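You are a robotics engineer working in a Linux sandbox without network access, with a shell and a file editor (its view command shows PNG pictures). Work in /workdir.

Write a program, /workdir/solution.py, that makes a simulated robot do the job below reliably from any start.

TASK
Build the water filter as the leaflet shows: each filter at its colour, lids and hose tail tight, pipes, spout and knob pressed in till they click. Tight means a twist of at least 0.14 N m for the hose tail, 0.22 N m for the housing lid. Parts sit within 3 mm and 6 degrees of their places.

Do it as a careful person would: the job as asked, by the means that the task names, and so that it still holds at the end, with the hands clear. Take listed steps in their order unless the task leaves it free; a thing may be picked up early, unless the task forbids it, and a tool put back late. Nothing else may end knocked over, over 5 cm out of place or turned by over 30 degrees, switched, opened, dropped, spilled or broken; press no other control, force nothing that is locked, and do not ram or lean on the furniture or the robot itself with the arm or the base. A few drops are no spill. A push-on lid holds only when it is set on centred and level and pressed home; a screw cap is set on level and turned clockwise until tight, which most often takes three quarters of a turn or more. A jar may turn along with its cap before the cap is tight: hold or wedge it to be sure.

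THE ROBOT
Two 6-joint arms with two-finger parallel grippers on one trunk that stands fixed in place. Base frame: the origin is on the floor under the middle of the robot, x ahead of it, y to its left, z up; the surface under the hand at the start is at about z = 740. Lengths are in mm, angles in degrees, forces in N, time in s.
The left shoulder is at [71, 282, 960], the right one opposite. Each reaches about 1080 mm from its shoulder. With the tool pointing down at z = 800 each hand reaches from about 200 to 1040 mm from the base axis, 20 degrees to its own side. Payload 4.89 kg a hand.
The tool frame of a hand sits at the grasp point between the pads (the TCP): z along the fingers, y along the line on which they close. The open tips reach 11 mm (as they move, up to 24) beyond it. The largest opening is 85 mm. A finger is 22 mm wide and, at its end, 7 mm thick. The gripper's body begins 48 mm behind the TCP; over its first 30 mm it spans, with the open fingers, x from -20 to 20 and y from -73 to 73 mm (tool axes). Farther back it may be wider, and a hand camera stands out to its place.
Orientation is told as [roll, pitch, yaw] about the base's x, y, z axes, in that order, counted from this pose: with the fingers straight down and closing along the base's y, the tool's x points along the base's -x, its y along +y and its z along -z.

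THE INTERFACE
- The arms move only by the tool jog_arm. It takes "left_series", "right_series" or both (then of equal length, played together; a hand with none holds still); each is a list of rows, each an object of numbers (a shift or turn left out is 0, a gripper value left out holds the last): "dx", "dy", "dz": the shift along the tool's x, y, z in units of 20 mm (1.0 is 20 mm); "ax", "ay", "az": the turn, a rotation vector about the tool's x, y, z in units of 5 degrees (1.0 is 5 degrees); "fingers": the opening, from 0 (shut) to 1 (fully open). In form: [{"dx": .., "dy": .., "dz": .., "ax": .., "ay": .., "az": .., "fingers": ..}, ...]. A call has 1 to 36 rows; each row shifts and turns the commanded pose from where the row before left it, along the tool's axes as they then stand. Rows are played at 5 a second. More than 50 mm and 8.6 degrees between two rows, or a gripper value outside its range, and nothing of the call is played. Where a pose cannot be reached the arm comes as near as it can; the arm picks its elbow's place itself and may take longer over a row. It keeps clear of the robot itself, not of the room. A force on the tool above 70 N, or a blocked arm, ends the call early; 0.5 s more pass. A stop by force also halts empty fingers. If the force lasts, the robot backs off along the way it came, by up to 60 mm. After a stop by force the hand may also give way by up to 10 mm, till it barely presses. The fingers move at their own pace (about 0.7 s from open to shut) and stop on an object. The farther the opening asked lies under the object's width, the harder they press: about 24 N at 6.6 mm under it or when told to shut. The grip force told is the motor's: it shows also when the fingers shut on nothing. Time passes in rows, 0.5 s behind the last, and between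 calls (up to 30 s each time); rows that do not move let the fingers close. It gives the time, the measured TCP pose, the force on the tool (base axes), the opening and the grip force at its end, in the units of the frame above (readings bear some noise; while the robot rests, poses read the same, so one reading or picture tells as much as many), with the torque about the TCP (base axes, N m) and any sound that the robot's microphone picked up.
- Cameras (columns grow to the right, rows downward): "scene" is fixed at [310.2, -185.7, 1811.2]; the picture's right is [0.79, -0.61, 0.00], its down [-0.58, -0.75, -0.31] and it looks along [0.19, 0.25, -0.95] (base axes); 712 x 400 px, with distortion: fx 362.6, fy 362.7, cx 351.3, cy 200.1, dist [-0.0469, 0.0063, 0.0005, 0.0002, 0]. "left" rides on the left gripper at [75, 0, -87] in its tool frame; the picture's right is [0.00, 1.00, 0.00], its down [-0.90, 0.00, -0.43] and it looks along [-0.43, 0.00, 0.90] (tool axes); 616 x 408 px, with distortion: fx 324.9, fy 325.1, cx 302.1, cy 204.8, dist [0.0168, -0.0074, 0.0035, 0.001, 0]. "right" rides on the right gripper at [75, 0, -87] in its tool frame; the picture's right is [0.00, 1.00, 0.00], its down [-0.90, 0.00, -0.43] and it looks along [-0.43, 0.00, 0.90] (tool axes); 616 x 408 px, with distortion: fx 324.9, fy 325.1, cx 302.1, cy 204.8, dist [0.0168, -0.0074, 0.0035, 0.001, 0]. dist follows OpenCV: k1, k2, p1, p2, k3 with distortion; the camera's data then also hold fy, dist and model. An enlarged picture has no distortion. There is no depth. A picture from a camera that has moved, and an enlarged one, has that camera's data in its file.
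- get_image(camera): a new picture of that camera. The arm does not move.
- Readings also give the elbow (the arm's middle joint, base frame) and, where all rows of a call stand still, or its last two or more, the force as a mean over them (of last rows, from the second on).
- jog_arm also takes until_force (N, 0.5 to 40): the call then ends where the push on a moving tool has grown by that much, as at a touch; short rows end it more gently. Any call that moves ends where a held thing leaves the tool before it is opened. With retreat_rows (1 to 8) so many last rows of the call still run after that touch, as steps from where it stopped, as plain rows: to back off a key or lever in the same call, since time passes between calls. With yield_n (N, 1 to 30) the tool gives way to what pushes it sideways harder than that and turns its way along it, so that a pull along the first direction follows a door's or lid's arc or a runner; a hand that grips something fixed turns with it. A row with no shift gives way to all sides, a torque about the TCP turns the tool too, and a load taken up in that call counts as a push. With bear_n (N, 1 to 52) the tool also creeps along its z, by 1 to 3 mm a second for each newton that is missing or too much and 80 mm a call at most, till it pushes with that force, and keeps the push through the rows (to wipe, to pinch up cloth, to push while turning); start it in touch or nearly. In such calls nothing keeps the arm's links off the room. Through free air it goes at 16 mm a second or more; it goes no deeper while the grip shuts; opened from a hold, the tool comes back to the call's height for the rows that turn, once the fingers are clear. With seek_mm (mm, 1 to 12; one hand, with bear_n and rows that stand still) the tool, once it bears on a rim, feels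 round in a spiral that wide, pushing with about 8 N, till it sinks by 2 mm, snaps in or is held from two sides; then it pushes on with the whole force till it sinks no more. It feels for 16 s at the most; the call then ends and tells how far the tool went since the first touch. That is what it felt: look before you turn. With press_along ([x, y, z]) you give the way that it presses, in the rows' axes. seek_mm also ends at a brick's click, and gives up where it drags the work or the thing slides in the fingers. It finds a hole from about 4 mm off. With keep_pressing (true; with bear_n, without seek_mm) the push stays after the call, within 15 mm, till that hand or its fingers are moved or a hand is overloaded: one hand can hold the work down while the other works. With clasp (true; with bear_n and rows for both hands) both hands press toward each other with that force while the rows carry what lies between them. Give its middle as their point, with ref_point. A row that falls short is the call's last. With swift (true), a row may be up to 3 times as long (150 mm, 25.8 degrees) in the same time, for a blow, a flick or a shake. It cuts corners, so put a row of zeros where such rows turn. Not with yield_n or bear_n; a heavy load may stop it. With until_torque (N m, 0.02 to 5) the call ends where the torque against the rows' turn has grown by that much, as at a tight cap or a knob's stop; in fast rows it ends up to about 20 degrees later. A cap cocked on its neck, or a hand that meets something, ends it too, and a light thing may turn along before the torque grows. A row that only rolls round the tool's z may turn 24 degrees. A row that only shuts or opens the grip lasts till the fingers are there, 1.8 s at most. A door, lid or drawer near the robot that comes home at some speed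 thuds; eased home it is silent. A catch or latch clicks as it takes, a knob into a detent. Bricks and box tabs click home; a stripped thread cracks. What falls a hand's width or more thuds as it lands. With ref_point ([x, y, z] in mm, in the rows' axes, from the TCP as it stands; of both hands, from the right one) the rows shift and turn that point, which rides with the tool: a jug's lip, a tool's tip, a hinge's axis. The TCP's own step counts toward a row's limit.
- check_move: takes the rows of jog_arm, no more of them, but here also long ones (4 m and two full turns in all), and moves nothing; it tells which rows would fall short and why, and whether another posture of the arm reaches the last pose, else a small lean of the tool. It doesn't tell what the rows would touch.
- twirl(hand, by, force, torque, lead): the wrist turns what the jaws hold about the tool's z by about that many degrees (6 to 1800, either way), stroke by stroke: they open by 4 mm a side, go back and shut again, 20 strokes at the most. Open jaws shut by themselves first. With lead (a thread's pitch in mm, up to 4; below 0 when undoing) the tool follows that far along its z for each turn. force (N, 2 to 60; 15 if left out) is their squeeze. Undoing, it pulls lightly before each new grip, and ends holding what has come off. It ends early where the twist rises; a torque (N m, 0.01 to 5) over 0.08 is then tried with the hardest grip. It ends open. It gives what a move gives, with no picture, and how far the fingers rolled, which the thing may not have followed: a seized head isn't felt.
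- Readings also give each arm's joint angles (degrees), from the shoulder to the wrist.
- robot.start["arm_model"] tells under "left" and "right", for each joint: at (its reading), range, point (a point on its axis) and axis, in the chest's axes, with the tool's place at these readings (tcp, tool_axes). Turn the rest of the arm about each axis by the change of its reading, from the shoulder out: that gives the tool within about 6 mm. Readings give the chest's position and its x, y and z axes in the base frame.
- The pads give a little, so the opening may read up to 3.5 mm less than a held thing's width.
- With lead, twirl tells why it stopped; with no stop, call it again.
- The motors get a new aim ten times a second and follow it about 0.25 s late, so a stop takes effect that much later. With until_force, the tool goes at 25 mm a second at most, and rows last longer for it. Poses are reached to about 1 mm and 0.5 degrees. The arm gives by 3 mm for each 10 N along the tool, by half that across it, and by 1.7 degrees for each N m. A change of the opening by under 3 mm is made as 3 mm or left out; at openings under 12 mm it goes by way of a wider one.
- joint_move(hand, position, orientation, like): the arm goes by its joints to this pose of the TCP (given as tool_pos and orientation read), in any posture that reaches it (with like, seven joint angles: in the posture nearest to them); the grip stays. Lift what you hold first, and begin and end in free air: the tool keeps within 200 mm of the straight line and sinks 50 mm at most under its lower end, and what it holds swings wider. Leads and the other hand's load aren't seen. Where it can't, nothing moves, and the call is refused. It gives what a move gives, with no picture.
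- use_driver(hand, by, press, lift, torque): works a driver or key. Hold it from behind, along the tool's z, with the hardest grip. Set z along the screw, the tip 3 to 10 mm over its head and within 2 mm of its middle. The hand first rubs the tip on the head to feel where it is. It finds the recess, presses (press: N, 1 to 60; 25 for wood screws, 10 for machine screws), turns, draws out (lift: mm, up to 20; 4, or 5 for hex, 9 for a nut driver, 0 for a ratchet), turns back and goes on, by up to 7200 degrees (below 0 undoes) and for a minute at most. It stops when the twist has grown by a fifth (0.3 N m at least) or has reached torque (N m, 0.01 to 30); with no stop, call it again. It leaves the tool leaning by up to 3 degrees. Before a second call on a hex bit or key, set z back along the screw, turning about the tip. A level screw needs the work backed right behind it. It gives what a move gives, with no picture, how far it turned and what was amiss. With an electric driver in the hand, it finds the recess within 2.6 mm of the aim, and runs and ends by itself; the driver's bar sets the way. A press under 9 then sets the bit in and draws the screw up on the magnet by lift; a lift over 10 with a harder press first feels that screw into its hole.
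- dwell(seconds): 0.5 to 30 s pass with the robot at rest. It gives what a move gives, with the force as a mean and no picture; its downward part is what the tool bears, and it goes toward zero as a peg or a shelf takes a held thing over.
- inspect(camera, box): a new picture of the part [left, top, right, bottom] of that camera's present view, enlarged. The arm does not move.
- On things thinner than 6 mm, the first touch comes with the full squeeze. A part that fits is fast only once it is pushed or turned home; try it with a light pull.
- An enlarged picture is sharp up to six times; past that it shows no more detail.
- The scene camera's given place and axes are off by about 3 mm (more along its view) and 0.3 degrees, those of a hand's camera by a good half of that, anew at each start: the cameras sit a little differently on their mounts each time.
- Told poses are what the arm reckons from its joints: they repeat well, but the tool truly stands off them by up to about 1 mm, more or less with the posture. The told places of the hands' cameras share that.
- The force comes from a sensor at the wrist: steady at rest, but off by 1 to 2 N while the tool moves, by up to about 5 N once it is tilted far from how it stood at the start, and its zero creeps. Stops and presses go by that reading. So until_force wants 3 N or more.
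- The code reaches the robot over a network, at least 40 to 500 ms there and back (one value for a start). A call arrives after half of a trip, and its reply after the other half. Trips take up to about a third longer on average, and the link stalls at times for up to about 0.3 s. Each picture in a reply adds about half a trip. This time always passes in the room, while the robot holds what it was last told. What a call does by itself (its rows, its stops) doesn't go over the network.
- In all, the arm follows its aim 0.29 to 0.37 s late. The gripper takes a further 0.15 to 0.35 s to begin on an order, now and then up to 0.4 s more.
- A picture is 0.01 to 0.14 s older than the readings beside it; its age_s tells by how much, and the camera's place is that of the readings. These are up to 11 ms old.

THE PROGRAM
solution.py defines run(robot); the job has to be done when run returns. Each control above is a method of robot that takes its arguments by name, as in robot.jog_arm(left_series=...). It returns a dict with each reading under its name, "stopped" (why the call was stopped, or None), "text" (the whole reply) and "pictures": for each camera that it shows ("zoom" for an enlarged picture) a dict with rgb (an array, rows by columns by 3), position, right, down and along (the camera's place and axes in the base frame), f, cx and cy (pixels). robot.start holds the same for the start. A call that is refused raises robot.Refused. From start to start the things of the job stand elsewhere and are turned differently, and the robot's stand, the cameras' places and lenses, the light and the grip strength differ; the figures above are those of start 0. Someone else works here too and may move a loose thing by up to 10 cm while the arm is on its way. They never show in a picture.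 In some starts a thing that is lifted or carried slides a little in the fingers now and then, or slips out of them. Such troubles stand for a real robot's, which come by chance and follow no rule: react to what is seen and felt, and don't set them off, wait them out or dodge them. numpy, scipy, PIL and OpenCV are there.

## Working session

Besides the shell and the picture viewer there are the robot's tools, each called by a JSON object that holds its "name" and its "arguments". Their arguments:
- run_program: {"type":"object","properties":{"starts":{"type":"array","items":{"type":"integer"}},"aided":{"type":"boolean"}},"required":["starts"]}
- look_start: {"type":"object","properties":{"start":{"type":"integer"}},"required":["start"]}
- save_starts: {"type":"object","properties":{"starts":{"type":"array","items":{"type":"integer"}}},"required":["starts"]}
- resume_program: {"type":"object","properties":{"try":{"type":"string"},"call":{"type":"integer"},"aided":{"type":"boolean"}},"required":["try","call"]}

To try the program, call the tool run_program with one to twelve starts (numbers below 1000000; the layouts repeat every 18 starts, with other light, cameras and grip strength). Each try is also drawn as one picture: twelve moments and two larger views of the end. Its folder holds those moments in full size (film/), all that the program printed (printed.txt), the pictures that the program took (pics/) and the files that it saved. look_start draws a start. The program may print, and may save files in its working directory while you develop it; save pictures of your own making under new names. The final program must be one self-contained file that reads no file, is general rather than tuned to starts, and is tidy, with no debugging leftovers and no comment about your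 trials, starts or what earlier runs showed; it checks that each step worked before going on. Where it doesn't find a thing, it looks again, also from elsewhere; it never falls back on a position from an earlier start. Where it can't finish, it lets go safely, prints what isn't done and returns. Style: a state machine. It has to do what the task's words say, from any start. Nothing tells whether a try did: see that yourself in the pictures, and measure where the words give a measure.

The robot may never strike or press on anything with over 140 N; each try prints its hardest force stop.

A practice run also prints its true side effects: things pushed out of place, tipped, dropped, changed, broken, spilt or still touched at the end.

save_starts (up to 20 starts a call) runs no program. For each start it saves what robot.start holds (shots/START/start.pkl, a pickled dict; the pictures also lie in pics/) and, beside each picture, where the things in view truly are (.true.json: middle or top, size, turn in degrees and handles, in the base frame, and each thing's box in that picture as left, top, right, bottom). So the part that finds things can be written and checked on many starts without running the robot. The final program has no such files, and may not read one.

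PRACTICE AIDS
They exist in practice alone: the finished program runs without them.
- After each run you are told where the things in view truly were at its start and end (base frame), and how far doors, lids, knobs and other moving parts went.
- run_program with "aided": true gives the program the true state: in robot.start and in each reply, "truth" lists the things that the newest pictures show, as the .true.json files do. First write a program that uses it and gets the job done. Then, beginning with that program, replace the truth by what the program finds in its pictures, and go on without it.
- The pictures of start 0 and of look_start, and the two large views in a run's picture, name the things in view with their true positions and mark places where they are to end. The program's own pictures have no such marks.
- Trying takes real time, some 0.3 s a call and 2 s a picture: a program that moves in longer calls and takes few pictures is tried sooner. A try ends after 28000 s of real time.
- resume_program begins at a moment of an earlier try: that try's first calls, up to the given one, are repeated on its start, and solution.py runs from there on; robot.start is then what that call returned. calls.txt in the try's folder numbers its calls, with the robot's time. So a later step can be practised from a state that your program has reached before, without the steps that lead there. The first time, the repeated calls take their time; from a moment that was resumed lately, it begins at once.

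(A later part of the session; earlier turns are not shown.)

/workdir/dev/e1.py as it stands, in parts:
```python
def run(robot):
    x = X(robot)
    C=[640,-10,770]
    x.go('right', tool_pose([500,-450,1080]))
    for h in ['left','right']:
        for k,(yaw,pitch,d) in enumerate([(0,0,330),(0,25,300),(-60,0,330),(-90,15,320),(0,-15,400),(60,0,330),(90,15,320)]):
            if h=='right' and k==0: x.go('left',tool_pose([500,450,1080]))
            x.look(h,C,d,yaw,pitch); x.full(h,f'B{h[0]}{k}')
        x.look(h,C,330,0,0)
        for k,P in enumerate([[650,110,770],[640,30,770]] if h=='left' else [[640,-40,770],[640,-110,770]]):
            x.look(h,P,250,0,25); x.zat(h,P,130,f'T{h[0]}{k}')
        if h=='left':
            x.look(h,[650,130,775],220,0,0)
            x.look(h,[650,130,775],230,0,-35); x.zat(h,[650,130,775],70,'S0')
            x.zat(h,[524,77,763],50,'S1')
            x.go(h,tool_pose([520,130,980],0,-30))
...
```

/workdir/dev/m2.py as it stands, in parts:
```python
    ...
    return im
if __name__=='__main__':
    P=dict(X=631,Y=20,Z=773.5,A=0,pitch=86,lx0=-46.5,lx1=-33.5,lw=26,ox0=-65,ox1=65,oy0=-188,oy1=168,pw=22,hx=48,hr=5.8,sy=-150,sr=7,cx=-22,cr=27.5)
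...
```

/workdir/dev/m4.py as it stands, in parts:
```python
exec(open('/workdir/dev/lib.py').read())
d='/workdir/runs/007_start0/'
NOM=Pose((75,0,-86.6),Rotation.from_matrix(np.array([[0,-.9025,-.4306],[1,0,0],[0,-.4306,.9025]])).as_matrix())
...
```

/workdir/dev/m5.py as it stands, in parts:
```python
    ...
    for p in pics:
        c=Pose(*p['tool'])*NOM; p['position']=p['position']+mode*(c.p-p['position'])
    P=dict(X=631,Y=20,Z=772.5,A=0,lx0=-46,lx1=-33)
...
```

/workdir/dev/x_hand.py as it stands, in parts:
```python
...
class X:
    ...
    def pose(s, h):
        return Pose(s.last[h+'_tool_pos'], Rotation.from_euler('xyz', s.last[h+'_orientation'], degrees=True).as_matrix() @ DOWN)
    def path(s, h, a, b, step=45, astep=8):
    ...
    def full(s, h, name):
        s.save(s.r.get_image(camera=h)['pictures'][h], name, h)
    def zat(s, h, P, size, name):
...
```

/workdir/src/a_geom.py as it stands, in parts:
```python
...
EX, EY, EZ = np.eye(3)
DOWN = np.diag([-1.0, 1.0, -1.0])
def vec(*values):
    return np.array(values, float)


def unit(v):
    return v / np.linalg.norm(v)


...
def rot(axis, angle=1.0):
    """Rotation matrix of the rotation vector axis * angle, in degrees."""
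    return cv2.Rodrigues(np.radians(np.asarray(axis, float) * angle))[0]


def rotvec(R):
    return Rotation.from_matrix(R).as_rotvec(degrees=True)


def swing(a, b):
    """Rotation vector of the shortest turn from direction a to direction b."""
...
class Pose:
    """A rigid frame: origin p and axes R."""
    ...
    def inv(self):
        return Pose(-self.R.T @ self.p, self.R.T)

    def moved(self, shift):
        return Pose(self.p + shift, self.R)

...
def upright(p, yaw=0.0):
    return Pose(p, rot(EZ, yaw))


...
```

```bash
cd /workdir; cat > src/c_view.py <<'EOF'

# ---------------------------------------------------------------- pictures

MOUNT = Pose((75, 0, -86.6), rot(EY, -25.5) @ rot(EZ, 90))

# A cue is a mix of the logarithms of red, green and blue that is higher on a thing than around it.
CUES = {'blue': (-1, 0, 1), 'red': (1, -1, 0), 'yellow': (0, 1, -1), 'green': (-1, 1, 0),
        'dark': (-0.4, -0.4, -0.2), 'white': (-0.2, 0.2, 1)}


def sample(image, pixels):
    flat = np.asarray(pixels, np.float32).reshape(-1, 2)
    count = len(flat)
    grid = np.resize(flat, (count // 512 + 1, 512, 2))
    values = cv2.remap(image, grid, None, cv2.INTER_LINEAR, borderMode=cv2.BORDER_REPLICATE)
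    return values.reshape((-1,) + image.shape[2:])[:count].reshape(np.shape(pixels)[:-1] + image.shape[2:])


def box_points(x, y, z):
    return np.array(list(itertools.product(x, y, z)), float)


def tip_reach(opening):
    """How far the finger tips stand beyond the tool point."""
    return math.sqrt(57.0 ** 2 - (opening / 2 - 5) ** 2) - 32.5


def finger_blocks(opening):
    half, tip = opening / 2, tip_reach(opening)
    for side in (-1, 1):
        yield box_points((-11, 11), side * vec(half, half + 8), (tip, tip - 40))
        yield np.r_[box_points((-8, 8), side * vec(half, half + 14), (tip - 5,)),
                    box_points((-14, 14), side * vec(half - 3, half + 30), (tip - 42,))]
        yield np.r_[box_points((-20, 20), side * vec(half - 2, half + 30), (tip - 38,)),
                    box_points((-20, 20), side * vec(10, half + 36), (-55,))]


class View:
    """A picture of a hand's camera, with the place that it was taken from."""

    def __init__(self, picture, tool, mount=MOUNT, opening=85.0, white=np.zeros(3)):
        self.rgb = picture['rgb'].astype(np.float32)
        self.log = (np.log(self.rgb + 8) - white).astype(np.float32)
        self.size = self.rgb.shape[1::-1]
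        self.tool, self.camera = tool, tool * mount
        self.f = vec(picture['f'], picture.get('fy', picture['f']))
        self.c = vec(picture['cx'], picture['cy'])
        self.dist = np.array(picture.get('dist', np.zeros(5)), float)
        self.hidden = self.fill([tool(block) for block in finger_blocks(opening)])

    def project(self, points):
        q = (np.asarray(points, float) - self.camera.p) @ self.camera.R
        depth = np.maximum(q[..., 2], 1.0)
        x, y = np.clip(q[..., 0] / depth, -2, 2), np.clip(q[..., 1] / depth, -2, 2)
        k1, k2, p1, p2, k3 = self.dist
        r2 = x * x + y * y
        gain = 1 + r2 * (k1 + r2 * (k2 + r2 * k3))
        return np.stack([x * gain + 2 * p1 * x * y + p2 * (r2 + 2 * x * x),
                         y * gain + 2 * p2 * x * y + p1 * (r2 + 2 * y * y)], -1) * self.f + self.c

    def on_plane(self, pixels, z):
        matrix = np.array([[self.f[0], 0, self.c[0]], [0, self.f[1], self.c[1]], [0, 0, 1]])
        q = cv2.undistortPoints(np.array(pixels, float).reshape(-1, 1, 2), matrix, self.dist)[:, 0]
        rays = np.c_[q, np.ones(len(q))] @ self.camera.R.T
        return self.camera.p + rays * ((z - self.camera.p[2]) / np.minimum(rays[:, 2:], -1e-3))

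    def scale(self, point):
        """Pixels to the millimetre at a point."""
        return self.f[0] / max((point - self.camera.p) @ self.camera.z, 1.0)

    def inside(self, pixels, margin=2):
        return np.all((pixels >= margin) & (pixels < np.array(self.size) - 1 - margin), -1)

    def shows(self, pixels):
        return self.inside(pixels) & (sample(self.hidden, pixels) == 0)

    def fill(self, bodies):
        """Mask of the pixels that these convex bodies cover."""
        mask = np.zeros(self.size[::-1], np.uint8)
        for body in bodies:
            corners = np.round(np.clip(self.project(body), -4000, 4000) * 4).astype(np.int32)
            cv2.fillConvexPoly(mask, cv2.convexHull(corners), 1, shift=2)
        return mask

EOF
cat > src/d_fit.py <<'EOF'

# ---------------------------------------------------------------- fitting outlines

def circle(radius, z=0.0, count=48, centre=(0, 0)):
    a = np.linspace(0, 2 * np.pi, count, endpoint=False)
    return np.c_[centre[0] + radius * np.cos(a), centre[1] + radius * np.sin(a), np.full(count, float(z))]


def drum(*rings, centre=(0, 0)):
    """A convex body of revolution from (radius, height) pairs."""
    return np.vstack([circle(radius, z, centre=centre) for radius, z in rings])


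def slab(x, y, z, corner):
    """A box with rounded upright edges."""
    return np.vstack([circle(corner, h, 16, (a, b)) for h in z
                      for a in (x[0] + corner, x[1] - corner) for b in (y[0] + corner, y[1] - corner)])


def trace(corners, step, closed=True):
    """Evenly spaced points along a polygon, and its directions there."""
    if closed:
        corners = np.vstack([corners, corners[:1]])
    sides = np.diff(corners, axis=0)
    lengths = np.linalg.norm(sides, axis=1) + 1e-9
    ends = np.cumsum(lengths)
    at = np.arange(step / 2, ends[-1], step)
    index = np.searchsorted(ends, at)
    directions = sides[index] / lengths[index, None]
    return corners[index + 1] - directions * (ends[index] - at)[:, None], directions


class Solid:
    """The outline of a union of convex bodies."""

    def __init__(self, cue, *bodies, step=1.5):
        self.cue, self.bodies, self.step = cue, bodies, step

    def edges(self, eye):
        ahead = unit(self.bodies[0].mean(0) - eye)
        axes = rot(swing(EZ, ahead))
        flat = lambda p: ((p - eye) @ axes)[:, :2] / ((p - eye) @ ahead)[:, None] * 300
        rims = [b[cv2.convexHull(flat(b).astype(np.float32), returnPoints=False)[:, 0]] for b in self.bodies]
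        found = []
        for rim in rims:
            points, along = trace(rim, self.step)
            q, keep = flat(points), np.ones(len(points), bool)
            for other in rims:
                if other is not rim:
                    a = flat(other)
                    side = np.roll(a, -1, 0) - a
                    depth = side[:, 0] * (q[:, None, 1] - a[:, 1]) - side[:, 1] * (q[:, None, 0] - a[:, 0])
                    keep &= (depth / (np.linalg.norm(side, axis=1) + 1e-9)).min(1) < -0.3
            found.append(np.stack([points, along, points - rim.mean(0)])[:, keep])
        return np.concatenate(found, 1)


class Tube:
    """Both outlines of a bent rod."""

    def __init__(self, cue, line, radius, closed=False):
        self.cue, self.radius = cue, radius
        self.points, self.along = trace(line, 1.5, closed)

    def edges(self, eye):
        sight = self.points - eye
        out = np.cross(self.along, sight / np.linalg.norm(sight, axis=1, keepdims=True))
        size = np.linalg.norm(out, axis=1, keepdims=True)
        out *= self.radius / np.maximum(size, 1e-6)
        return np.concatenate([np.stack([self.points + s * out, self.along, s * out])[:, size[:, 0] > 0.2]
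                               for s in (-1, 1)], 1)


class Mark:
    """The border of a flat patch, seen only from the side that it faces."""

    def __init__(self, cue, corners, faces=1, step=1.0):
        self.cue, self.faces = cue, faces
        points, along = trace(corners, step)
        self.data = np.stack([points, along, points - corners.mean(0)])

    def edges(self, eye):
        return self.data[:, (eye[2] - self.data[0, :, 2]) * self.faces > 0]


def find_edges(view, pose, features, reach, masked=True):
    """Looks across a model's outline for the nearest strong edges, up to `reach` mm away.

    Gives the outline's points in the model's frame, the edges' pixels, their normals and their contrast."""
    eye = pose.inv()(view.camera.p)
    scale = view.scale(pose.p)
    span = max(reach * scale, 1.5)
    pitch = max(0.5, span / 20)
    steps = np.arange(-round(span / pitch) - 3, round(span / pitch) + 4) * pitch
    blur = max(0.8, span / 8, view.f[0] / 1200) / pitch
    found = [(np.zeros((0, 3)), np.zeros((0, 2)), np.zeros((0, 2)), np.zeros(0))]
    for feature in features:
        points, along, out = feature.edges(eye)
        if not len(points):
            continue
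        pixels = view.project(pose(points))
        tangent = view.project(pose(points + 0.2 * along)) - pixels
        tangent /= np.linalg.norm(tangent, axis=1, keepdims=True) + 1e-9
        normal = tangent[:, ::-1] * (1, -1)
        normal *= np.sign(((view.project(pose(points + 0.05 * out)) - pixels) * normal).sum(1))[:, None]
        seen = view.shows(pixels) if masked else view.inside(pixels)
        if not seen.any():
            continue
        points, pixels, tangent, normal = points[seen], pixels[seen], tangent[seen], normal[seen]
        lines = pixels[:, None] + normal[:, None] * steps[:, None]
        width = max(1.0, 0.35 * scale)
        profile = sum(sample(view.log, lines + k * width * tangent[:, None]) for k in (-1, 0, 1)) / 3
        slope = ndimage.gaussian_filter1d(profile, blur, axis=1, order=1, mode='nearest') * blur * 2.5
        slope = -slope @ vec(*CUES[feature.cue]) if feature.cue else np.linalg.norm(slope, axis=2) * 0.6
        peak = np.zeros_like(slope)
        peak[:, 1:-1] = (slope[:, 1:-1] >= slope[:, :-2]) & (slope[:, 1:-1] > slope[:, 2:])
        merit = peak * np.sqrt(np.maximum(slope, 0)) * np.exp(-0.5 * (steps / span) ** 2)
        best = merit[:, 1:-1].argmax(1) + 1
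        a, b, c = (slope[np.arange(len(best)), best + k] for k in (-1, 0, 1))
        shift = steps[best] + pitch * np.clip((a - c) / (2 * (a - 2 * b + c) - 1e-9), -1, 1)
        found.append((points, pixels + normal * shift[:, None], normal, np.where(merit.max(1) > 0, b, 0)))
    return [np.concatenate(column) for column in zip(*found)]


def solve(errors, x, sigma, weights, tolerance):
    """Robust least squares for x, whose entries are expected within sigma of zero."""
    free = np.flatnonzero(sigma)
    x = x.copy()
    r = errors(x)
    slopes = np.column_stack([(errors(x + 0.01 * np.eye(len(x))[k]) - r) / 0.01 for k in free])
    prior = 1 / sigma[free] ** 2
    step = np.zeros(len(free))
    for width in tolerance * vec(3, 2, 1.4, 1, 1, 1):
        w = weights / (1 + ((r + slopes @ step) / width) ** 2) ** 2 / (tolerance ** 2 * 16)
        step = -np.linalg.solve((slopes.T * w) @ slopes + np.diag(prior), (slopes.T * w) @ r + prior * x[free])
    x[free] += step
    return x


def trust(contrast):
    return np.clip(contrast / 0.12, 0, 1) ** 2


def fit(views, features, start, sigma, reaches, axes=np.eye(3), masked=True):
    """Moves a model onto its outline in the views.

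    sigma tells how far it may shift (mm) and turn (degrees) along `axes`. Gives the pose and the
    share of the outline that was found."""
    place = lambda x: Pose(start.p + axes @ x[:3], rot(axes @ x[3:]) @ start.R)
    x, sigma = np.zeros(6), np.array(sigma, float)
    for reach in reaches:
        matches = [find_edges(view, place(x), features, reach, masked) for view in views]
        contrast = np.concatenate([m[3] for m in matches])
        if len(contrast) < 12:
            return start, 0.0

        def errors(x):
            pose = place(x)
            return np.concatenate([((v.project(pose(p)) - pixels) * normal).sum(1) / v.scale(start.p)
                                   for v, (p, pixels, normal, _) in zip(views, matches)])

        grain = 1 / max(v.scale(start.p) for v in views)
        x = solve(errors, x, sigma, trust(contrast), max(reach / 3, grain / 2))
    return place(x), float(np.mean((np.abs(errors(x)) < 0.4 + 0.6 * grain) * np.clip(contrast / 0.06, 0, 1)))

EOF
cat > dev/lib.py <<'EOF'
import pickle,glob,sys,os,json
for f in sorted(glob.glob('/workdir/src/*.py')): exec(compile(open(f).read(),f,'exec'))
np.set_printoptions(suppress=True,linewidth=200)
def load(p): return pickle.load(open(p if p.endswith('.pkl') else p+'.pkl','rb'))
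def save(img,name='v'): cv2.imwrite(f'/workdir/dev/{name}.png', np.clip(img,0,255).astype(np.uint8)[:,:,::-1] if img.ndim==3 else np.clip(img,0,255).astype(np.uint8))
def tile(ims,cols):
    h=max(i.shape[0] for i in ims); w=max(i.shape[1] for i in ims)
    W=np.zeros((h*((len(ims)+cols-1)//cols),w*cols,3),np.float32)
    for k,i in enumerate(ims):
        if i.ndim==2: i=np.dstack([i]*3)
        W[(k//cols)*h:(k//cols)*h+i.shape[0],(k%cols)*w:(k%cols)*w+i.shape[1]]=i
    return W
def ortho(v,z,x0,x1,y0,y1,res):
    X,Y=np.meshgrid(np.arange(x1,x0,-res),np.arange(y1,y0,-res),indexing='ij')
    uv=v.project(np.dstack([X,Y,np.full_like(X,z)]))
    return sample(v.rgb,uv)*v.inside(uv)[...,None]
def dots(im,uv,col=(0,255,255),k=1):
    for u in (uv+.5)*k-.5:
        if 0<=u[0]<im.shape[1]-1 and 0<=u[1]<im.shape[0]-1: im[int(round(u[1])),int(round(u[0]))]=col
def overlay(v,pose,features,im=None,col=(0,255,255),k=1):
    if im is None: im=cv2.resize(v.rgb,None,fx=k,fy=k,interpolation=cv2.INTER_CUBIC)*1.3
    for f in features:
        p=f.edges(pose.inv()(v.camera.p))[0]
        if len(p): dots(im,v.project(pose(p)),col,k)
    return im
def topose(s,h): return Pose(s[h+'_tool_pos'], Rotation.from_euler('xyz', s[h+'_orientation'], degrees=True).as_matrix() @ DOWN)
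EOF
cat > dev/m3.py <<'EOF'
exec(open('/workdir/dev/lib.py').read())
print(MOUNT.R.round(4))
pics=[]
for i in range(18):
    s=load(f'/workdir/shots/{i}/start.pkl')
    for h in ('left','right'): pics.append(View(s['pictures'][h],Pose()))
class Lines:
    cue='dark'
    def __init__(s,L):
        d=[]
        for side in (-1,1):
            m=vec(1,side,1)
            for a,b,o in L:
                p,t=trace(np.array([a,b])*m,np.linalg.norm(vec(*a)-b)/14,False); d.append(np.stack([p,t,np.tile(vec(*o)*m,(len(p),1))]))
        s.d=np.concatenate(d,1)
    def edges(s,eye): return s.d
def model(q):
    xi,zt,zt2,yo=q; yi=42.6
    return Lines([((-xi,yi,7),(-xi,yi,-24),(0,-1,0)),((-8,yi,zt),(8,yi,zt),(0,-1,0)),((11,44,zt2),(11,49,zt2),(0,0,1)),((11,yo,10),(11,yo,3),(0,1,0))])
q=vec(10,11,11,49.6)
P=[Pose()]*36
for it in range(4):
    Q=[]
    for k,v in enumerate(pics):
        p,ql=fit([v],[model(q)],Pose(MOUNT.p),[1.5,1.5,1.5,.15,.15,.15],[4,3,2,1,.7],masked=False) if 0 else fit([v],[model(q)],Pose(),[1.5,1.5,1.5,.15,.15,.15],[4,3,2,1,.7],masked=False)
        P[k]=p; Q.append(ql)
    E=np.array([np.r_[p.p,rotvec(p.R)] for p in P]); print(q.round(2),E.mean(0).round(2),E.std(0).round(2),np.sort(Q)[[0,1,2,18]].round(2))
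    M=[find_edges(v,p,[model(q)],.7,False) for v,p in zip(pics,P)]
    P2=[p.moved(-E.mean(0)[:3]) for p in P]
    def err(x): 
        pts=model(q+x).d[0]
        return np.concatenate([((v.project(p(pts))-m[1])*m[2]).sum(1)/3 for v,p,m in zip(pics,P2,M)])
    q=q+solve(err,np.zeros(4),np.ones(4)*3,np.concatenate([trust(m[3]) for m in M]),.3)
print(E[:2].round(2))
o=np.argsort(Q)
save(tile([overlay(pics[k],P[k],[model(q)],k=2)[480:,160:1060] for k in o[[0,1,2,18]]],2))
EOF
python3 dev/m3.py
```

```text
[[ 0.     -0.9026 -0.4305]
 [ 1.      0.      0.    ]
 [ 0.     -0.4305  0.9026]]
[10.  11.  11.  49.6] [-0.5  -0.1  -0.11 -0.    0.    0.  ] [0.88 0.8  0.79 0.01 0.   0.01] [0.38 0.41 0.5  0.7 ]
[10.56 10.93 10.07 49.23] [-0.07 -0.11 -0.03 -0.    0.    0.  ] [0.84 0.79 0.82 0.01 0.   0.01] [0.34 0.38 0.54 0.68]
[10.64 10.96  9.9  49.18] [-0.1  -0.14 -0.03 -0.    0.    0.  ] [0.83 0.84 0.86 0.01 0.   0.01] [0.33 0.38 0.54 0.7 ]
[10.73 11.04  9.6  49.12] [-0.03 -0.13 -0.04 -0.   -0.    0.  ] [0.8  0.84 0.91 0.01 0.   0.01] [0.34 0.39 0.57 0.71]
[[ 0.26  1.79 -1.43 -0.   -0.   -0.01]
 [-0.48 -0.83 -0.79 -0.   -0.    0.  ]]
```

View /workdir/dev/v.png

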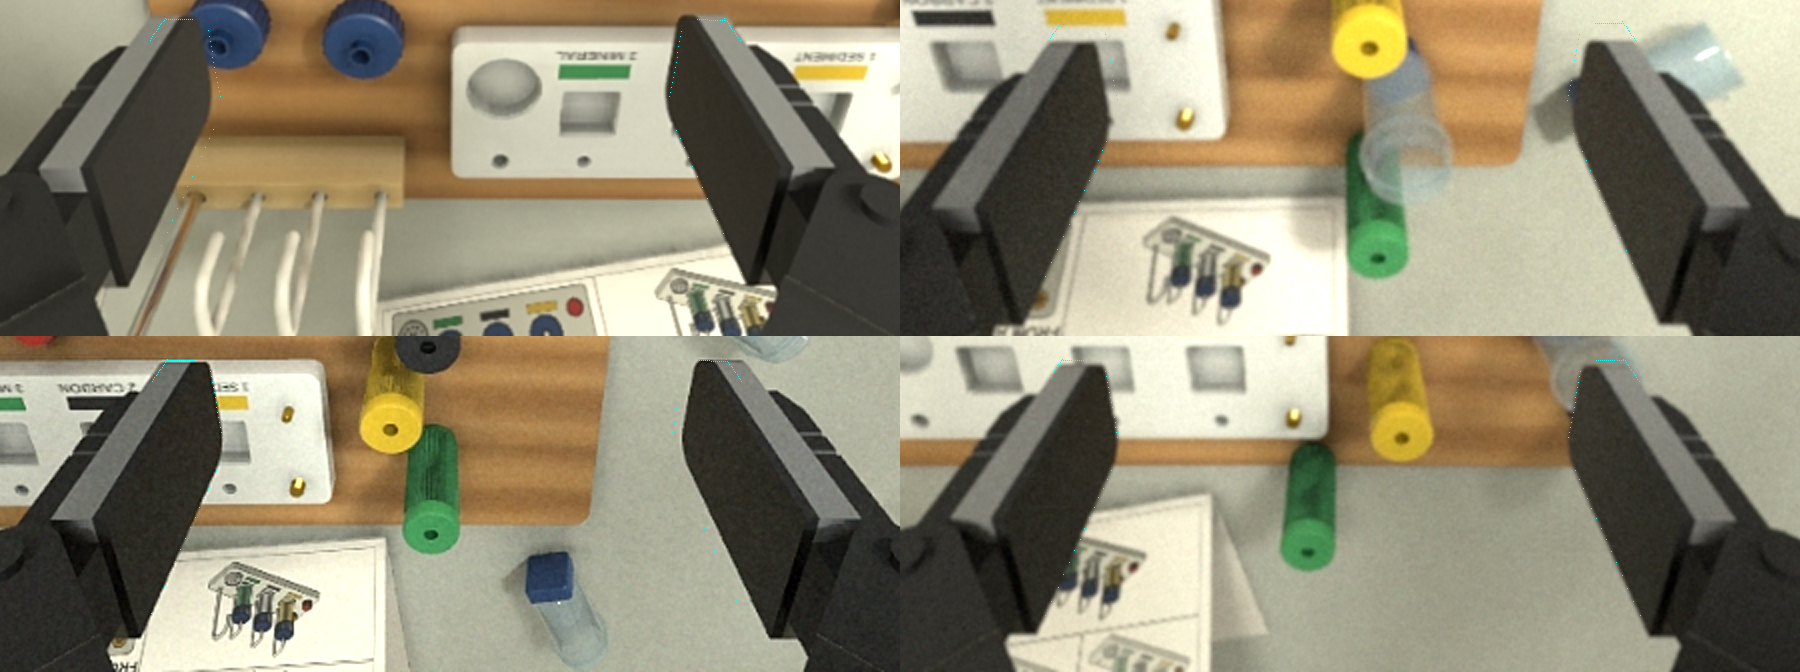

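```bash
cd /workdir; sed -i 's| / (tolerance \*\* 2 \* 16)| / min(tolerance, 0.5) ** 2 / 4|' src/d_fit.py; python3 - <<'EOF'
s=open('dev/m3.py').read()
s=s.replace(",((11,yo,10),(11,yo,3),(0,1,0))","").replace("q=vec(10,11,11,49.6)","q=vec(10.6,11,9.5,49.6)").replace("[4,3,2,1,.7]","[6,4,3,2,1,.7]").replace("[1.5,1.5,1.5,.15,.15,.15]","[2,2,2,.2,.2,.2]").replace("(11,44,zt2),(11,49,zt2)","(11,44,zt2),(11,48.5,zt2)")
open('dev/m3.py','w').write(s)
EOF
python3 dev/m3.py
```

```text
[[ 0.     -0.9026 -0.4305]
 [ 1.      0.      0.    ]
 [ 0.     -0.4305  0.9026]]
[10.6 11.   9.5 49.6] [-0.38 -0.13  0.17  0.01 -0.01 -0.02] [1.08 0.9  1.6  0.05 0.01 0.06] [0.65 0.67 0.67 0.91]
[10.53 11.27  8.91 49.6 ] [-0.11 -0.13 -0.09  0.01 -0.02 -0.01] [1.07 0.9  1.66 0.05 0.01 0.06] [0.66 0.71 0.76 0.95]
[10.52 11.29  8.51 49.6 ] [-0.01 -0.13 -0.01  0.01 -0.   -0.  ] [1.07 0.9  1.65 0.05 0.01 0.06] [0.66 0.73 0.76 0.96]
[10.52 11.3   8.44 49.6 ] [ 0.01 -0.13  0.    0.01  0.   -0.  ] [1.07 0.9  1.64 0.05 0.01 0.06] [0.66 0.74 0.76 0.95]
[[ 0.27  1.77 -1.77 -0.03  0.    0.01]
 [ 0.39 -0.76 -1.02  0.04 -0.   -0.02]]
```

View /workdir/dev/v.png

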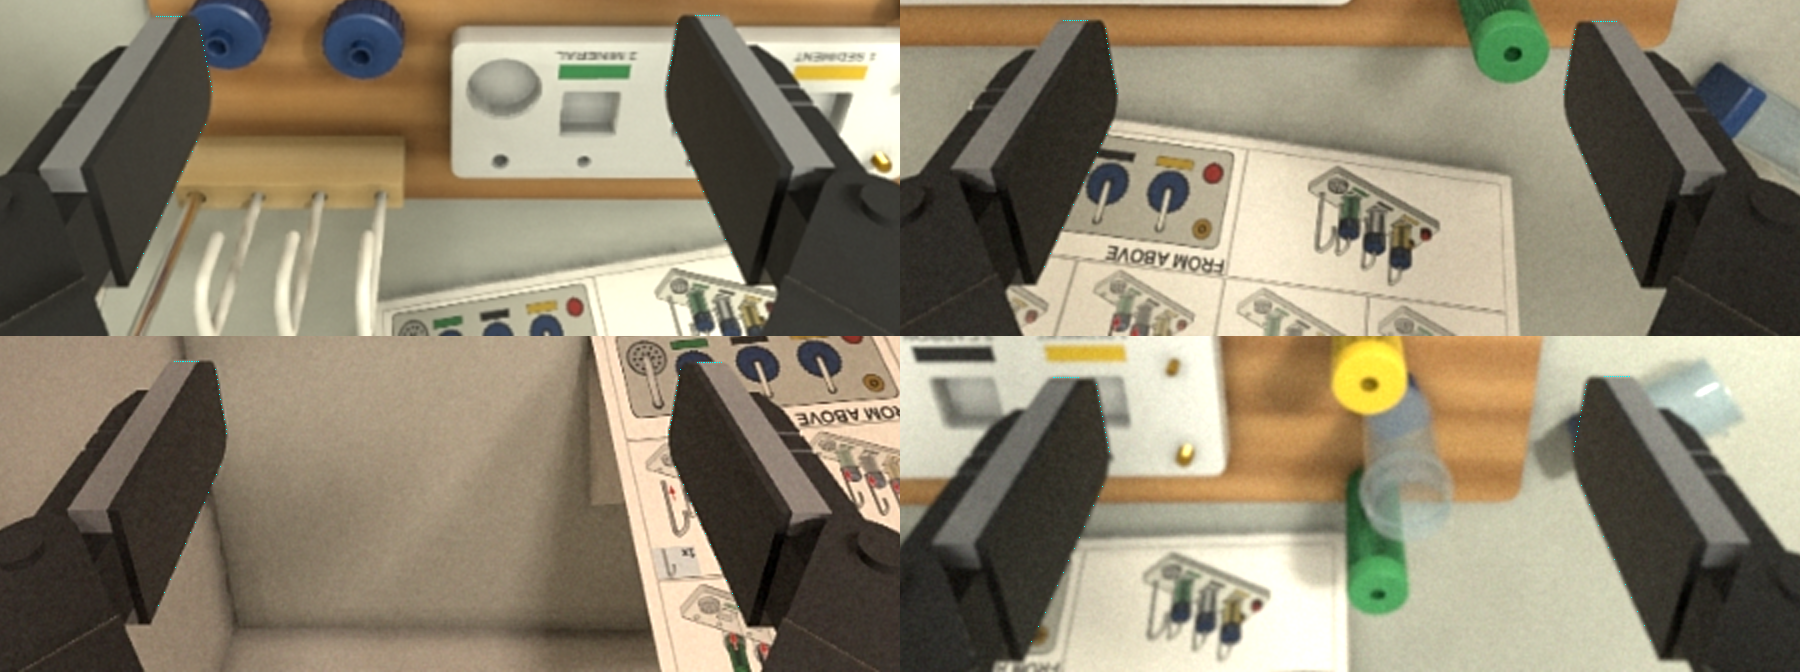

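```bash
cd /workdir; cat >> src/d_fit.py <<'EOF'

class Pads:
    """The outline of the open pads, as the hand's own camera sees it."""

    cue = 'dark'

    def edges(self, eye):
        lines = [((-10.5, 42.6, 7), (-10.5, 42.6, -24), -EY), ((-8, 42.6, 11.3), (8, 42.6, 11.3), -EY),
                 ((11, 44, 8.45), (11, 48.5, 8.45), EZ)]
        return np.concatenate([np.stack([np.linspace(a, b, 14), np.tile(unit(vec(*b) - a), (14, 1)),
                                         np.tile(out, (14, 1))]) * (1, side, 1)
                               for a, b, out in lines for side in (-1, 1)], 1)


def find_mount(pictures):
    """The camera's true place on the gripper, from where it sees the open pads."""
    views = [View(picture, Pose()) for picture in pictures]
    pads, share = fit(views, [Pads()], Pose(), (2, 2, 2, 0.2, 0.2, 0.2), (6, 4, 3, 2, 1, 0.7), masked=False)
    return pads.inv() * MOUNT, share

EOF
cat > dev/m6.py <<'EOF'
exec(open('/workdir/dev/lib.py').read())
d='/workdir/runs/007_start0/'
M={}
for h in ('left','right'):
    M[h],q=find_mount([load(d+f'B{h[0]}{k}') for k in range(7)]); print(h,(MOUNT.inv()*M[h]).p.round(2),q)
def V(n,dd=d):
    p=load(dd+n); return View(p,Pose(*p['tool']),M[p['hand']])
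def rings(v,pose,L,im=None):
    if im is None: im=v.rgb*1.4
    for r,z,*c in L: dots(im,v.project(pose(circle(r,z,90,c or (0,0)))))
    return im
def cfit(names,c,L,cue=None,fixz=False):
    # fit centre + each ring's r,z
    vs=[V(n) for n in names]; x=np.zeros(2+2*len(L)); 
    class R:
        def __init__(s,r,z): s.cue=cue; s.p=circle(r,z,90); s.t=np.cross(EZ,circle(1,0,90)); s.o=circle(1,0,90)
        def edges(s,e): return np.stack([s.p,s.t,s.o])
    for reach in (1.5,1,.6,.4):
        ms=[[find_edges(v,Pose(vec(*c)+(x[0],x[1],0)),[R(r+x[2+2*i],z+x[3+2*i])],reach) for i,(r,z) in enumerate(L)] for v in vs]
        def err(y):
            o=[]
            for v,mm in zip(vs,ms):
                for i,m in enumerate(mm):
                    p=m[0].copy(); p[:,:2]*=(L[i][0]+y[2+2*i])/np.linalg.norm(p[:,:2],axis=1,keepdims=True); p[:,2]=L[i][1]+y[3+2*i]
                    o.append(((v.project(p+vec(*c)+(y[0],y[1],0))-m[1])*m[2]).sum(1)/v.scale(vec(*c)))
            return np.concatenate(o)
        x=solve(err,x,np.array([2,2]+[2,0 if fixz else 2]*len(L),float),np.concatenate([trust(m[3]) for mm in ms for m in mm]),reach/3)
    L2=[(round(r+x[2+2*i],2),round(z+x[3+2*i],2)) for i,(r,z) in enumerate(L)]
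    print(names,(vec(*c)[:2]+x[:2]).round(2),[(float(a),float(b)) for a,b in L2]); return Pose(vec(*c)+(x[0],x[1],0)),L2
if __name__=='__main__':
    ims=[]
    foot=Solid('blue',slab((-19.5,19.5),(-19.5,19.5),(0,12),3))
    P,q=fit([V('H2'),V('H4')],[foot],upright((662,352,750),-139),(3,3,0,0,0,5),(3,2,1,.5)); print(P.p,P.yaw,q)
    L=[(24,104),(21.5,104),(28,88),(28,85),(24,12),(21.5,14)]
    for n in ('H1','H2','H4'): ims.append(rings(V(n),P,L,overlay(V(n),P,[foot])))
    ims.append(rings(V('H3'),Pose((598,255,750)),[(20.5,95),(19.5,96),(20.5,82),(5,96),(20,0),(20,4)]))
    ims.append(rings(V('L0'),Pose((561,-330,750)),[(29,0),(29,24),(27,26),(8,26),(8,36),(5.8,36)]))
    ims.append(rings(V('C0'),Pose((464,-80,750)),[(25,0),(26,26),(24,26),(2,25)]))
    ims.append(rings(V('K0'),Pose((519,9,750)),[(15,0),(15,18),(12,20)]))
    ims.append(rings(V('R0'),Pose((466,-168,750)),[(28,10.7),(24.5,10.7)]))
    B=Pose((631,20,772.5))
    ims.append(rings(V('S0'),B,[(6.5,0,41,142),(5.5,12,41,142),(4,0,-35,142),(3,14,-35,142),(5.8,0,47,85)]))
    save(tile([i[::-1,::-1] for i in ims],3))
EOF
python3 dev/m6.py
```

```text
left [-1.59 -0.48  1.7 ] 0.9403590834562302
right [ 0.78 -0.04  1.02] 0.8928526748949028
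[663.04224113 352.54171716 750.        ] -138.786409886706 0.48205445876361563
```

View /workdir/dev/v.png

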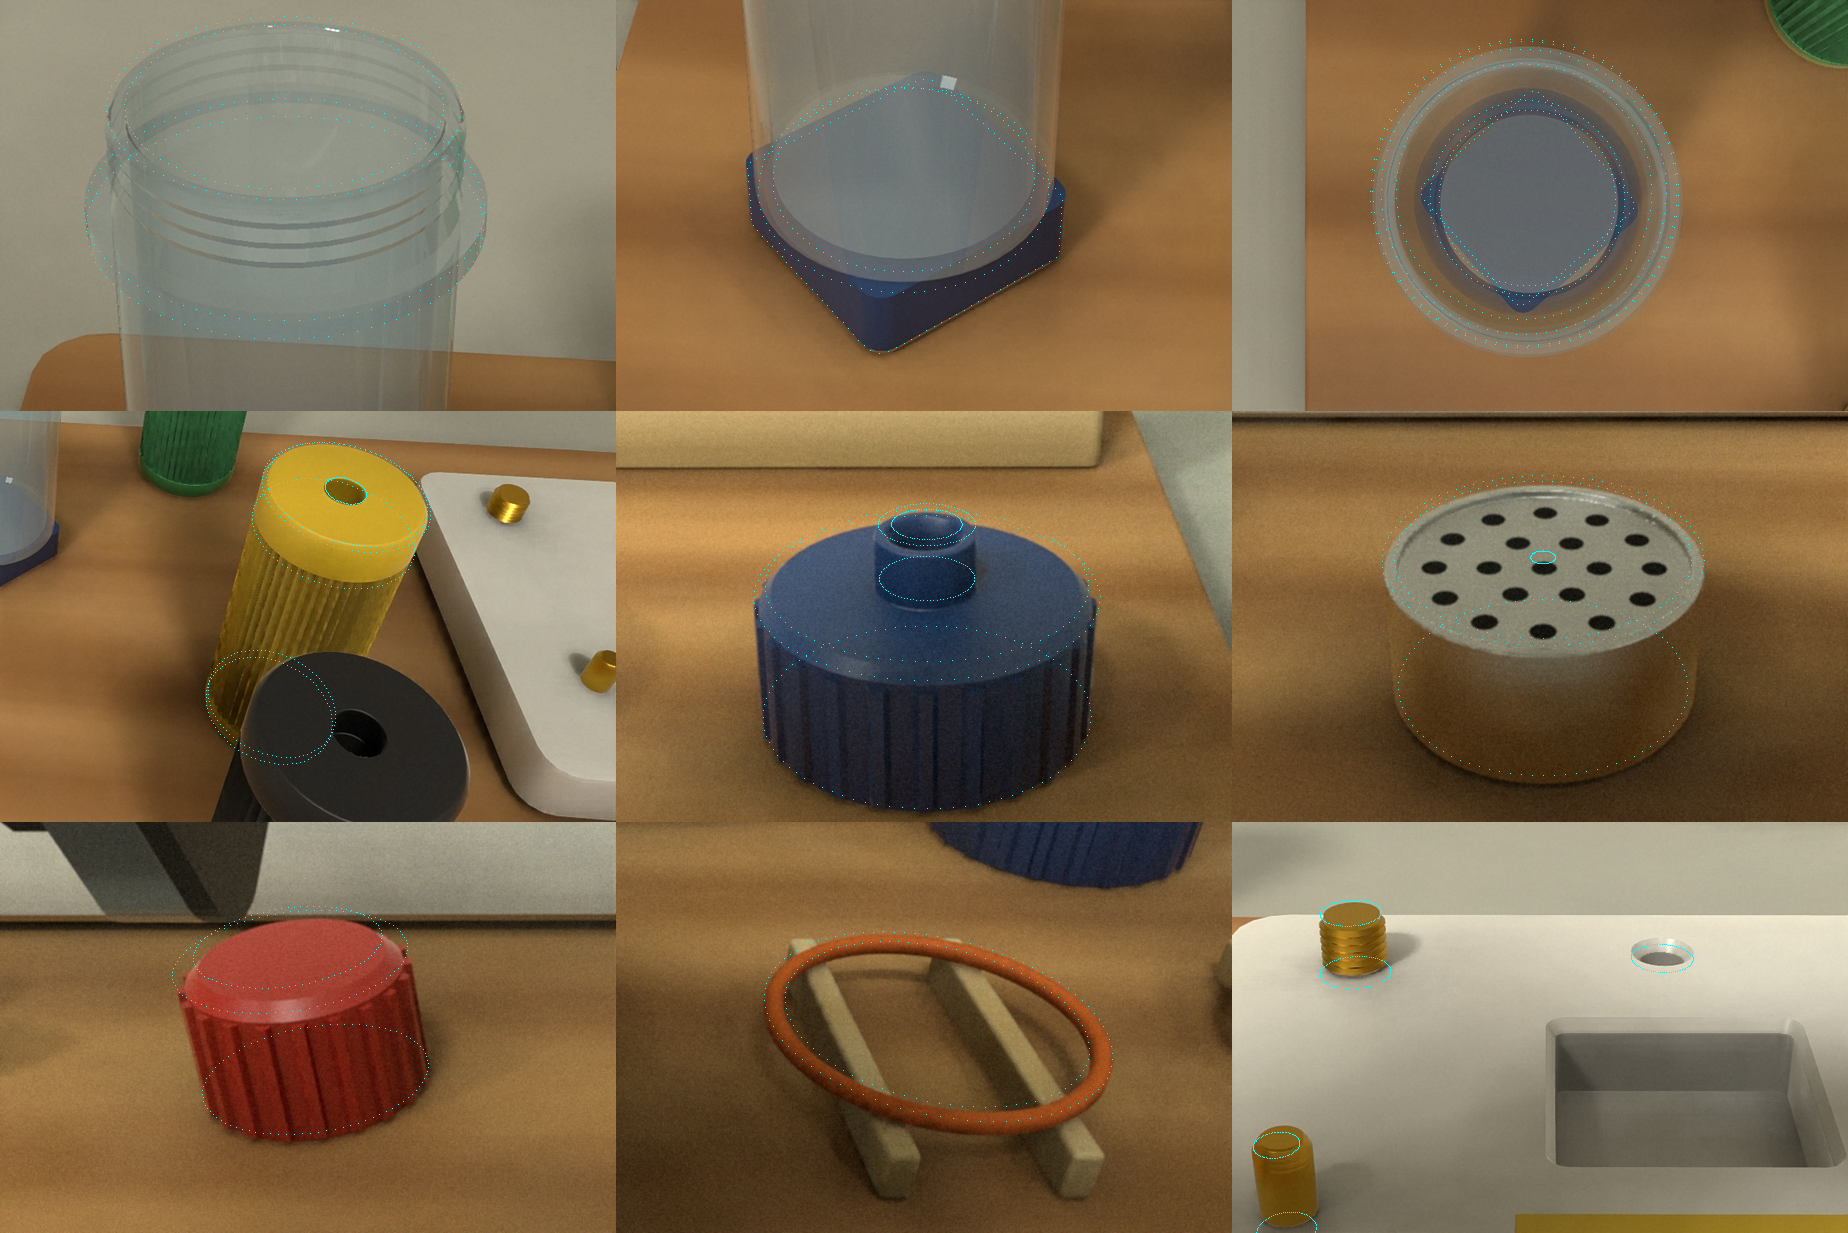

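```bash
cd /workdir; cat > dev/m7.py <<'EOF'
exec(open('/workdir/dev/m6.py').read().split("if __name__")[0])
from scipy.optimize import minimize
def V3(n,h):
    p=load('/workdir/runs/003_start0/'+n); ax=np.column_stack([p[k] for k in ('right','down','along')])
    return View(p,Pose(p['position'],Rotation.from_matrix(ax).as_matrix())*MOUNT.inv(),M[h])
def shapefit(name,views,build,q,pose,sig,reaches=(2,1,.6),each=False,its=3):
    # alternate pose fit and shape fit (shape by nearest-point residuals)
    keys=list(q); q=dict(q)
    poses=[pose]*len(views)
    for it in range(its):
        F=build(**q)
        if each: r=[fit([v],F,p,sig,reaches) for v,p in zip(views,poses)]; poses=[a for a,b in r]; ql=[round(b,2) for a,b in r]
        else: p,ql=fit(views,F,poses[0],sig,reaches); poses=[p]*len(views)
        ms=[[find_edges(v,p,[f],reaches[-2]) for f in F] for v,p in zip(views,poses)]
        def err(x):
            G=build(**{k:q[k]+x[i] for i,k in enumerate(keys)}); o=[]; y=x[len(keys):]
            for v,p,mm in zip(views,poses,ms):
                p=Pose(p.p+y[:3],rot(y[3:])@p.R)
                for g,m in zip(G,mm):
                    if not len(m[0]): continue
                    e=g.edges(p.inv()(v.camera.p))[0]; j=np.argmin(((m[0][:,None]-e)**2).sum(2),1)
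                    o.append(((v.project(p(e[j]))-m[1])*m[2]).sum(1)/v.scale(p.p))
            return np.concatenate(o)
        w=np.concatenate([trust(m[3]) for mm in ms for m in mm]); n=len(keys)+6
        S=np.r_[np.ones(len(keys))*1.5,np.array(sig,float)*(not each)]
        x=solve(lambda x:err(x*30),np.zeros(n),S/30,w,.25)*30
        q={k:q[k]+x[i] for i,k in enumerate(keys)}
    print(name,{k:round(float(v),2) for k,v in q.items()},[(p.p.round(1).tolist(),round(p.yaw,1),round(p.tilt,1)) for p in poses[:len(poses) if each else 1]],ql)
    return [overlay(v,p,build(**q))[::-1,::-1] for v,p in zip(views,poses)]
def crook(span,top,drop,bend):
    a=np.linspace(0,np.pi/2,9)
    return np.vstack([[(0,0,0)],np.c_[-bend+bend*np.cos(a),0*a,top-bend+bend*np.sin(a)],np.c_[-span+bend-bend*np.sin(a),0*a,top-bend+bend*np.cos(a)],[(-span,0,top-drop)]])
if __name__=='__main__':
    ims=[]
    ims+=shapefit('housing',[V('H0'),V('H1'),V('H2'),V('H4'),V3('f1','left')],lambda a,h,c,rb,rf,z0,z1,rn,zt:[Solid('blue',slab((-a,a),(-a,a),(0,h),c),step=.7),Solid('blue',slab((-a,a),(-a,a),(0,h),c),drum((rb,h),(rb,z0)),drum((rf,z0),(rf,z1)),drum((rn,z1),(rn,zt)),step=.7)],dict(a=19.5,h=14,c=3,rb=24,rf=28,z0=84.5,z1=87.5,rn=24,zt=104),upright((662.5,352.5,750.5),-139),(3,3,1,0,0,5))[:1]
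    shapefit('lid',[V('L0'),V3('c4','right')][:1],lambda r,h,r2,h2,rp,hp:[Solid('blue',drum((r,0),(r,h),(r2,h2)),drum((rp,h2),(rp,hp)),step=.7)],dict(r=29,h=21.5,r2=26.5,h2=24,rp=8,hp=35),Pose((561,-330,750)),(2,2,0,0,0,0))
    shapefit('lid',[V3('c4','right')],lambda r,h,r2,h2:[Solid('blue',drum((r,0),(r,h),(r2,h2)),step=.7)],dict(r=29,h=21.5,r2=26.5,h2=24),Pose((561,-230,750)),(2,2,0,0,0,0))
    shapefit('knob',[V('K0'),V3('c2','right')],lambda r,h,r2,h2:[Solid('red',drum((r,0),(r,h),(r2,h2)),step=.7)],dict(r=14.7,h=17,r2=12,h2=19.5),Pose((519,9,750)),(2,2,0,0,0,0))
    shapefit('cup',[V('C0'),V3('c1','right')],lambda r,h,hd:[Mark('blue',circle(r,h)),Mark('dark',circle(2,hd),step=.4)],dict(r=26,h=25,hd=23.5),Pose((464,-80,750)),(2,2,0,0,0,0))
    shapefit('ring',[V('R0'),V3('c3','right')],lambda R,r,h:[Tube('red',circle(R,h),r,True)],dict(R=26.2,r=1.75,h=10.5),Pose((466,-168,750)),(2,2,0,0,0,0))
    shapefit('filter',[V('H3'),V3('f2','left')],lambda r,h,r2:[Solid('yellow',drum((r2,0),(r2,82)),drum((r,83),(r,h-1),(r-1,h)),step=.7)],dict(r=20.5,h=96,r2=20),Pose((598,255,750.5)),(2,2,0,0,0,0))
    lie=rot(EZ,-111)@rot(EX,90)
    for yaw in [-111]:
        R=rot(EZ,-111)@rot(EY,90)
        ims+=shapefit('tail',[V3('e1','left'),V('S1')],lambda r,h,rb,L:[Solid('yellow',drum((r,-17.5),(r,h-17.5)),drum((rb,-5),(rb,L-23),(rb-1,L-17.5)),step=.7)],dict(r=13,h=13,rb=4.8,L=35),Pose((524,77,763.5),R),(2,2,0,0,0,5),reaches=(4,2,1,.6))[:1]
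    def base(sx,sy,sr,sh,kx,ky,kr,kh):
        return [Solid('yellow',drum((sr,0),(sr,sh-1.3),(sr-.8,sh),centre=(sx,sy)),step=.5),Solid('yellow',drum((kr,0),(kr,kh-1.3),(kr-1,kh),centre=(kx,ky)),step=.5),Mark('yellow',box_points((-46,-33),(59,111),(0,))[[0,1,3,2]]),Mark(None,circle(5.85,0,centre=(47,85)),step=.5)]
    ims+=shapefit('studs',[V('S0'),V('Tl0'),V3('e2','left')],base,dict(sx=42,sy=142,sr=6.3,sh=11,kx=-34,ky=142,kr=4,kh=14),Pose((631,19.5,773.3)),(2,2,2,0,0,1))[:1]
    for k,y in enumerate((-221,-267,-313)):
        ims+=shapefit('pipe',[V('P0'),V('P2'),V('P3'),V('P1')],lambda span,top,drop,bend,r:[Tube('white',crook(span,top,drop,bend)[:]+np.r_[[[0,0,45]],np.zeros((19,3))],r)],dict(span=47,top=159,drop=38,bend=16,r=4),Pose((685,y,753)),(3,3,0,2,2,8),reaches=(4,2,1,.6))[:1 if k==0 else 0]
    ims+=shapefit('spout',[V('P0'),V('P2'),V('P3'),V('P1')],lambda span,top,drop,bend,r:[Tube(None,crook(span,top,drop,bend)+np.r_[[[0,0,45]],np.zeros((19,3))],r)],dict(span=71,top=190,drop=45,bend=22,r=5.5),Pose((685,-370,753)),(3,3,0,2,2,8),reaches=(8,6,4,2,1,.6))[:3:2]
    save(tile(ims,3))
EOF
python3 dev/m7.py
```

```text
left [-1.59 -0.48  1.7 ] 0.9403590834562302
right [ 0.78 -0.04  1.02] 0.8928526748949028
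housing {'a': 20.02, 'h': 12.3, 'c': 4.34, 'rb': 24.4, 'rf': 28.01, 'z0': 83.78, 'z1': 87.4, 'rn': 23.51, 'zt': 101.66} [([661.5, 352.1, 752.6], -138.9, 0.0)] 0.8525406009970511
lid {'r': 28.51, 'h': 22.18, 'r2': 25.84, 'h2': 24.87, 'rp': 8.27, 'hp': 34.79} [([559.8, -329.7, 750.0], 0.0, 0.0)] 1.0
lid {'r': 28.91, 'h': 21.59, 'r2': 26.64, 'h2': 24.11} [([561.6, -230.9, 750.0], 0.0, 0.0)] 0.9721115537848606
knob {'r': 14.9, 'h': 15.27, 'r2': 11.69, 'h2': 18.3} [([519.4, 8.9, 750.0], 0.0, 0.0)] 0.8088702086686683
cup {'r': 26.26, 'h': 23.58, 'hd': 22.52} [([464.6, -80.1, 750.0], 0.0, 0.0)] 0.9998419982170773
ring {'R': 26.67, 'r': 1.75, 'h': 8.67} [([466.4, -168.7, 750.0], 0.0, 0.0)] 0.9910714285714286
filter {'r': 19.84, 'h': 95.36, 'r2': 20.15} [([597.2, 255.4, 750.5], 0.0, 0.0)] 0.863352552245152
tail {'r': 12.75, 'h': 13.29, 'rb': 4.85, 'L': 34.24} [([523.9, 76.0, 763.5], -110.7, 90.0)] 0.8294063257399283
studs {'sx': 41.94, 'sy': 141.96, 'sr': 5.66, 'sh': 9.69, 'kx': -32.0, 'ky': 141.96, 'kr': 3.69, 'kh': 11.83} [([630.5, 19.9, 774.1], -0.0, 0.0)] 0.9509386314145076
pipe {'span': 46.91, 'top': 157.79, 'drop': 38.0, 'bend': 15.93, 'r': 4.23} [([685.4, -220.2, 753.0], 0.6, 1.0)] 0.6158116574319197
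pipe {'span': 46.75, 'top': 158.19, 'drop': 38.0, 'bend': 16.0, 'r': 4.11} [([685.5, -265.9, 753.0], -0.3, 1.1)] 0.49705996537394087
pipe {'span': 46.43, 'top': 158.42, 'drop': 38.0, 'bend': 15.79, 'r': 4.08} [([685.7, -312.3, 753.0], 0.5, 1.1)] 0.4657198614079769
spout {'span': 70.37, 'top': 190.08, 'drop': 45.0, 'bend': 21.31, 'r': 5.66} [([687.8, -366.7, 753.0], -1.4, 1.1)] 0.483978354069763
```

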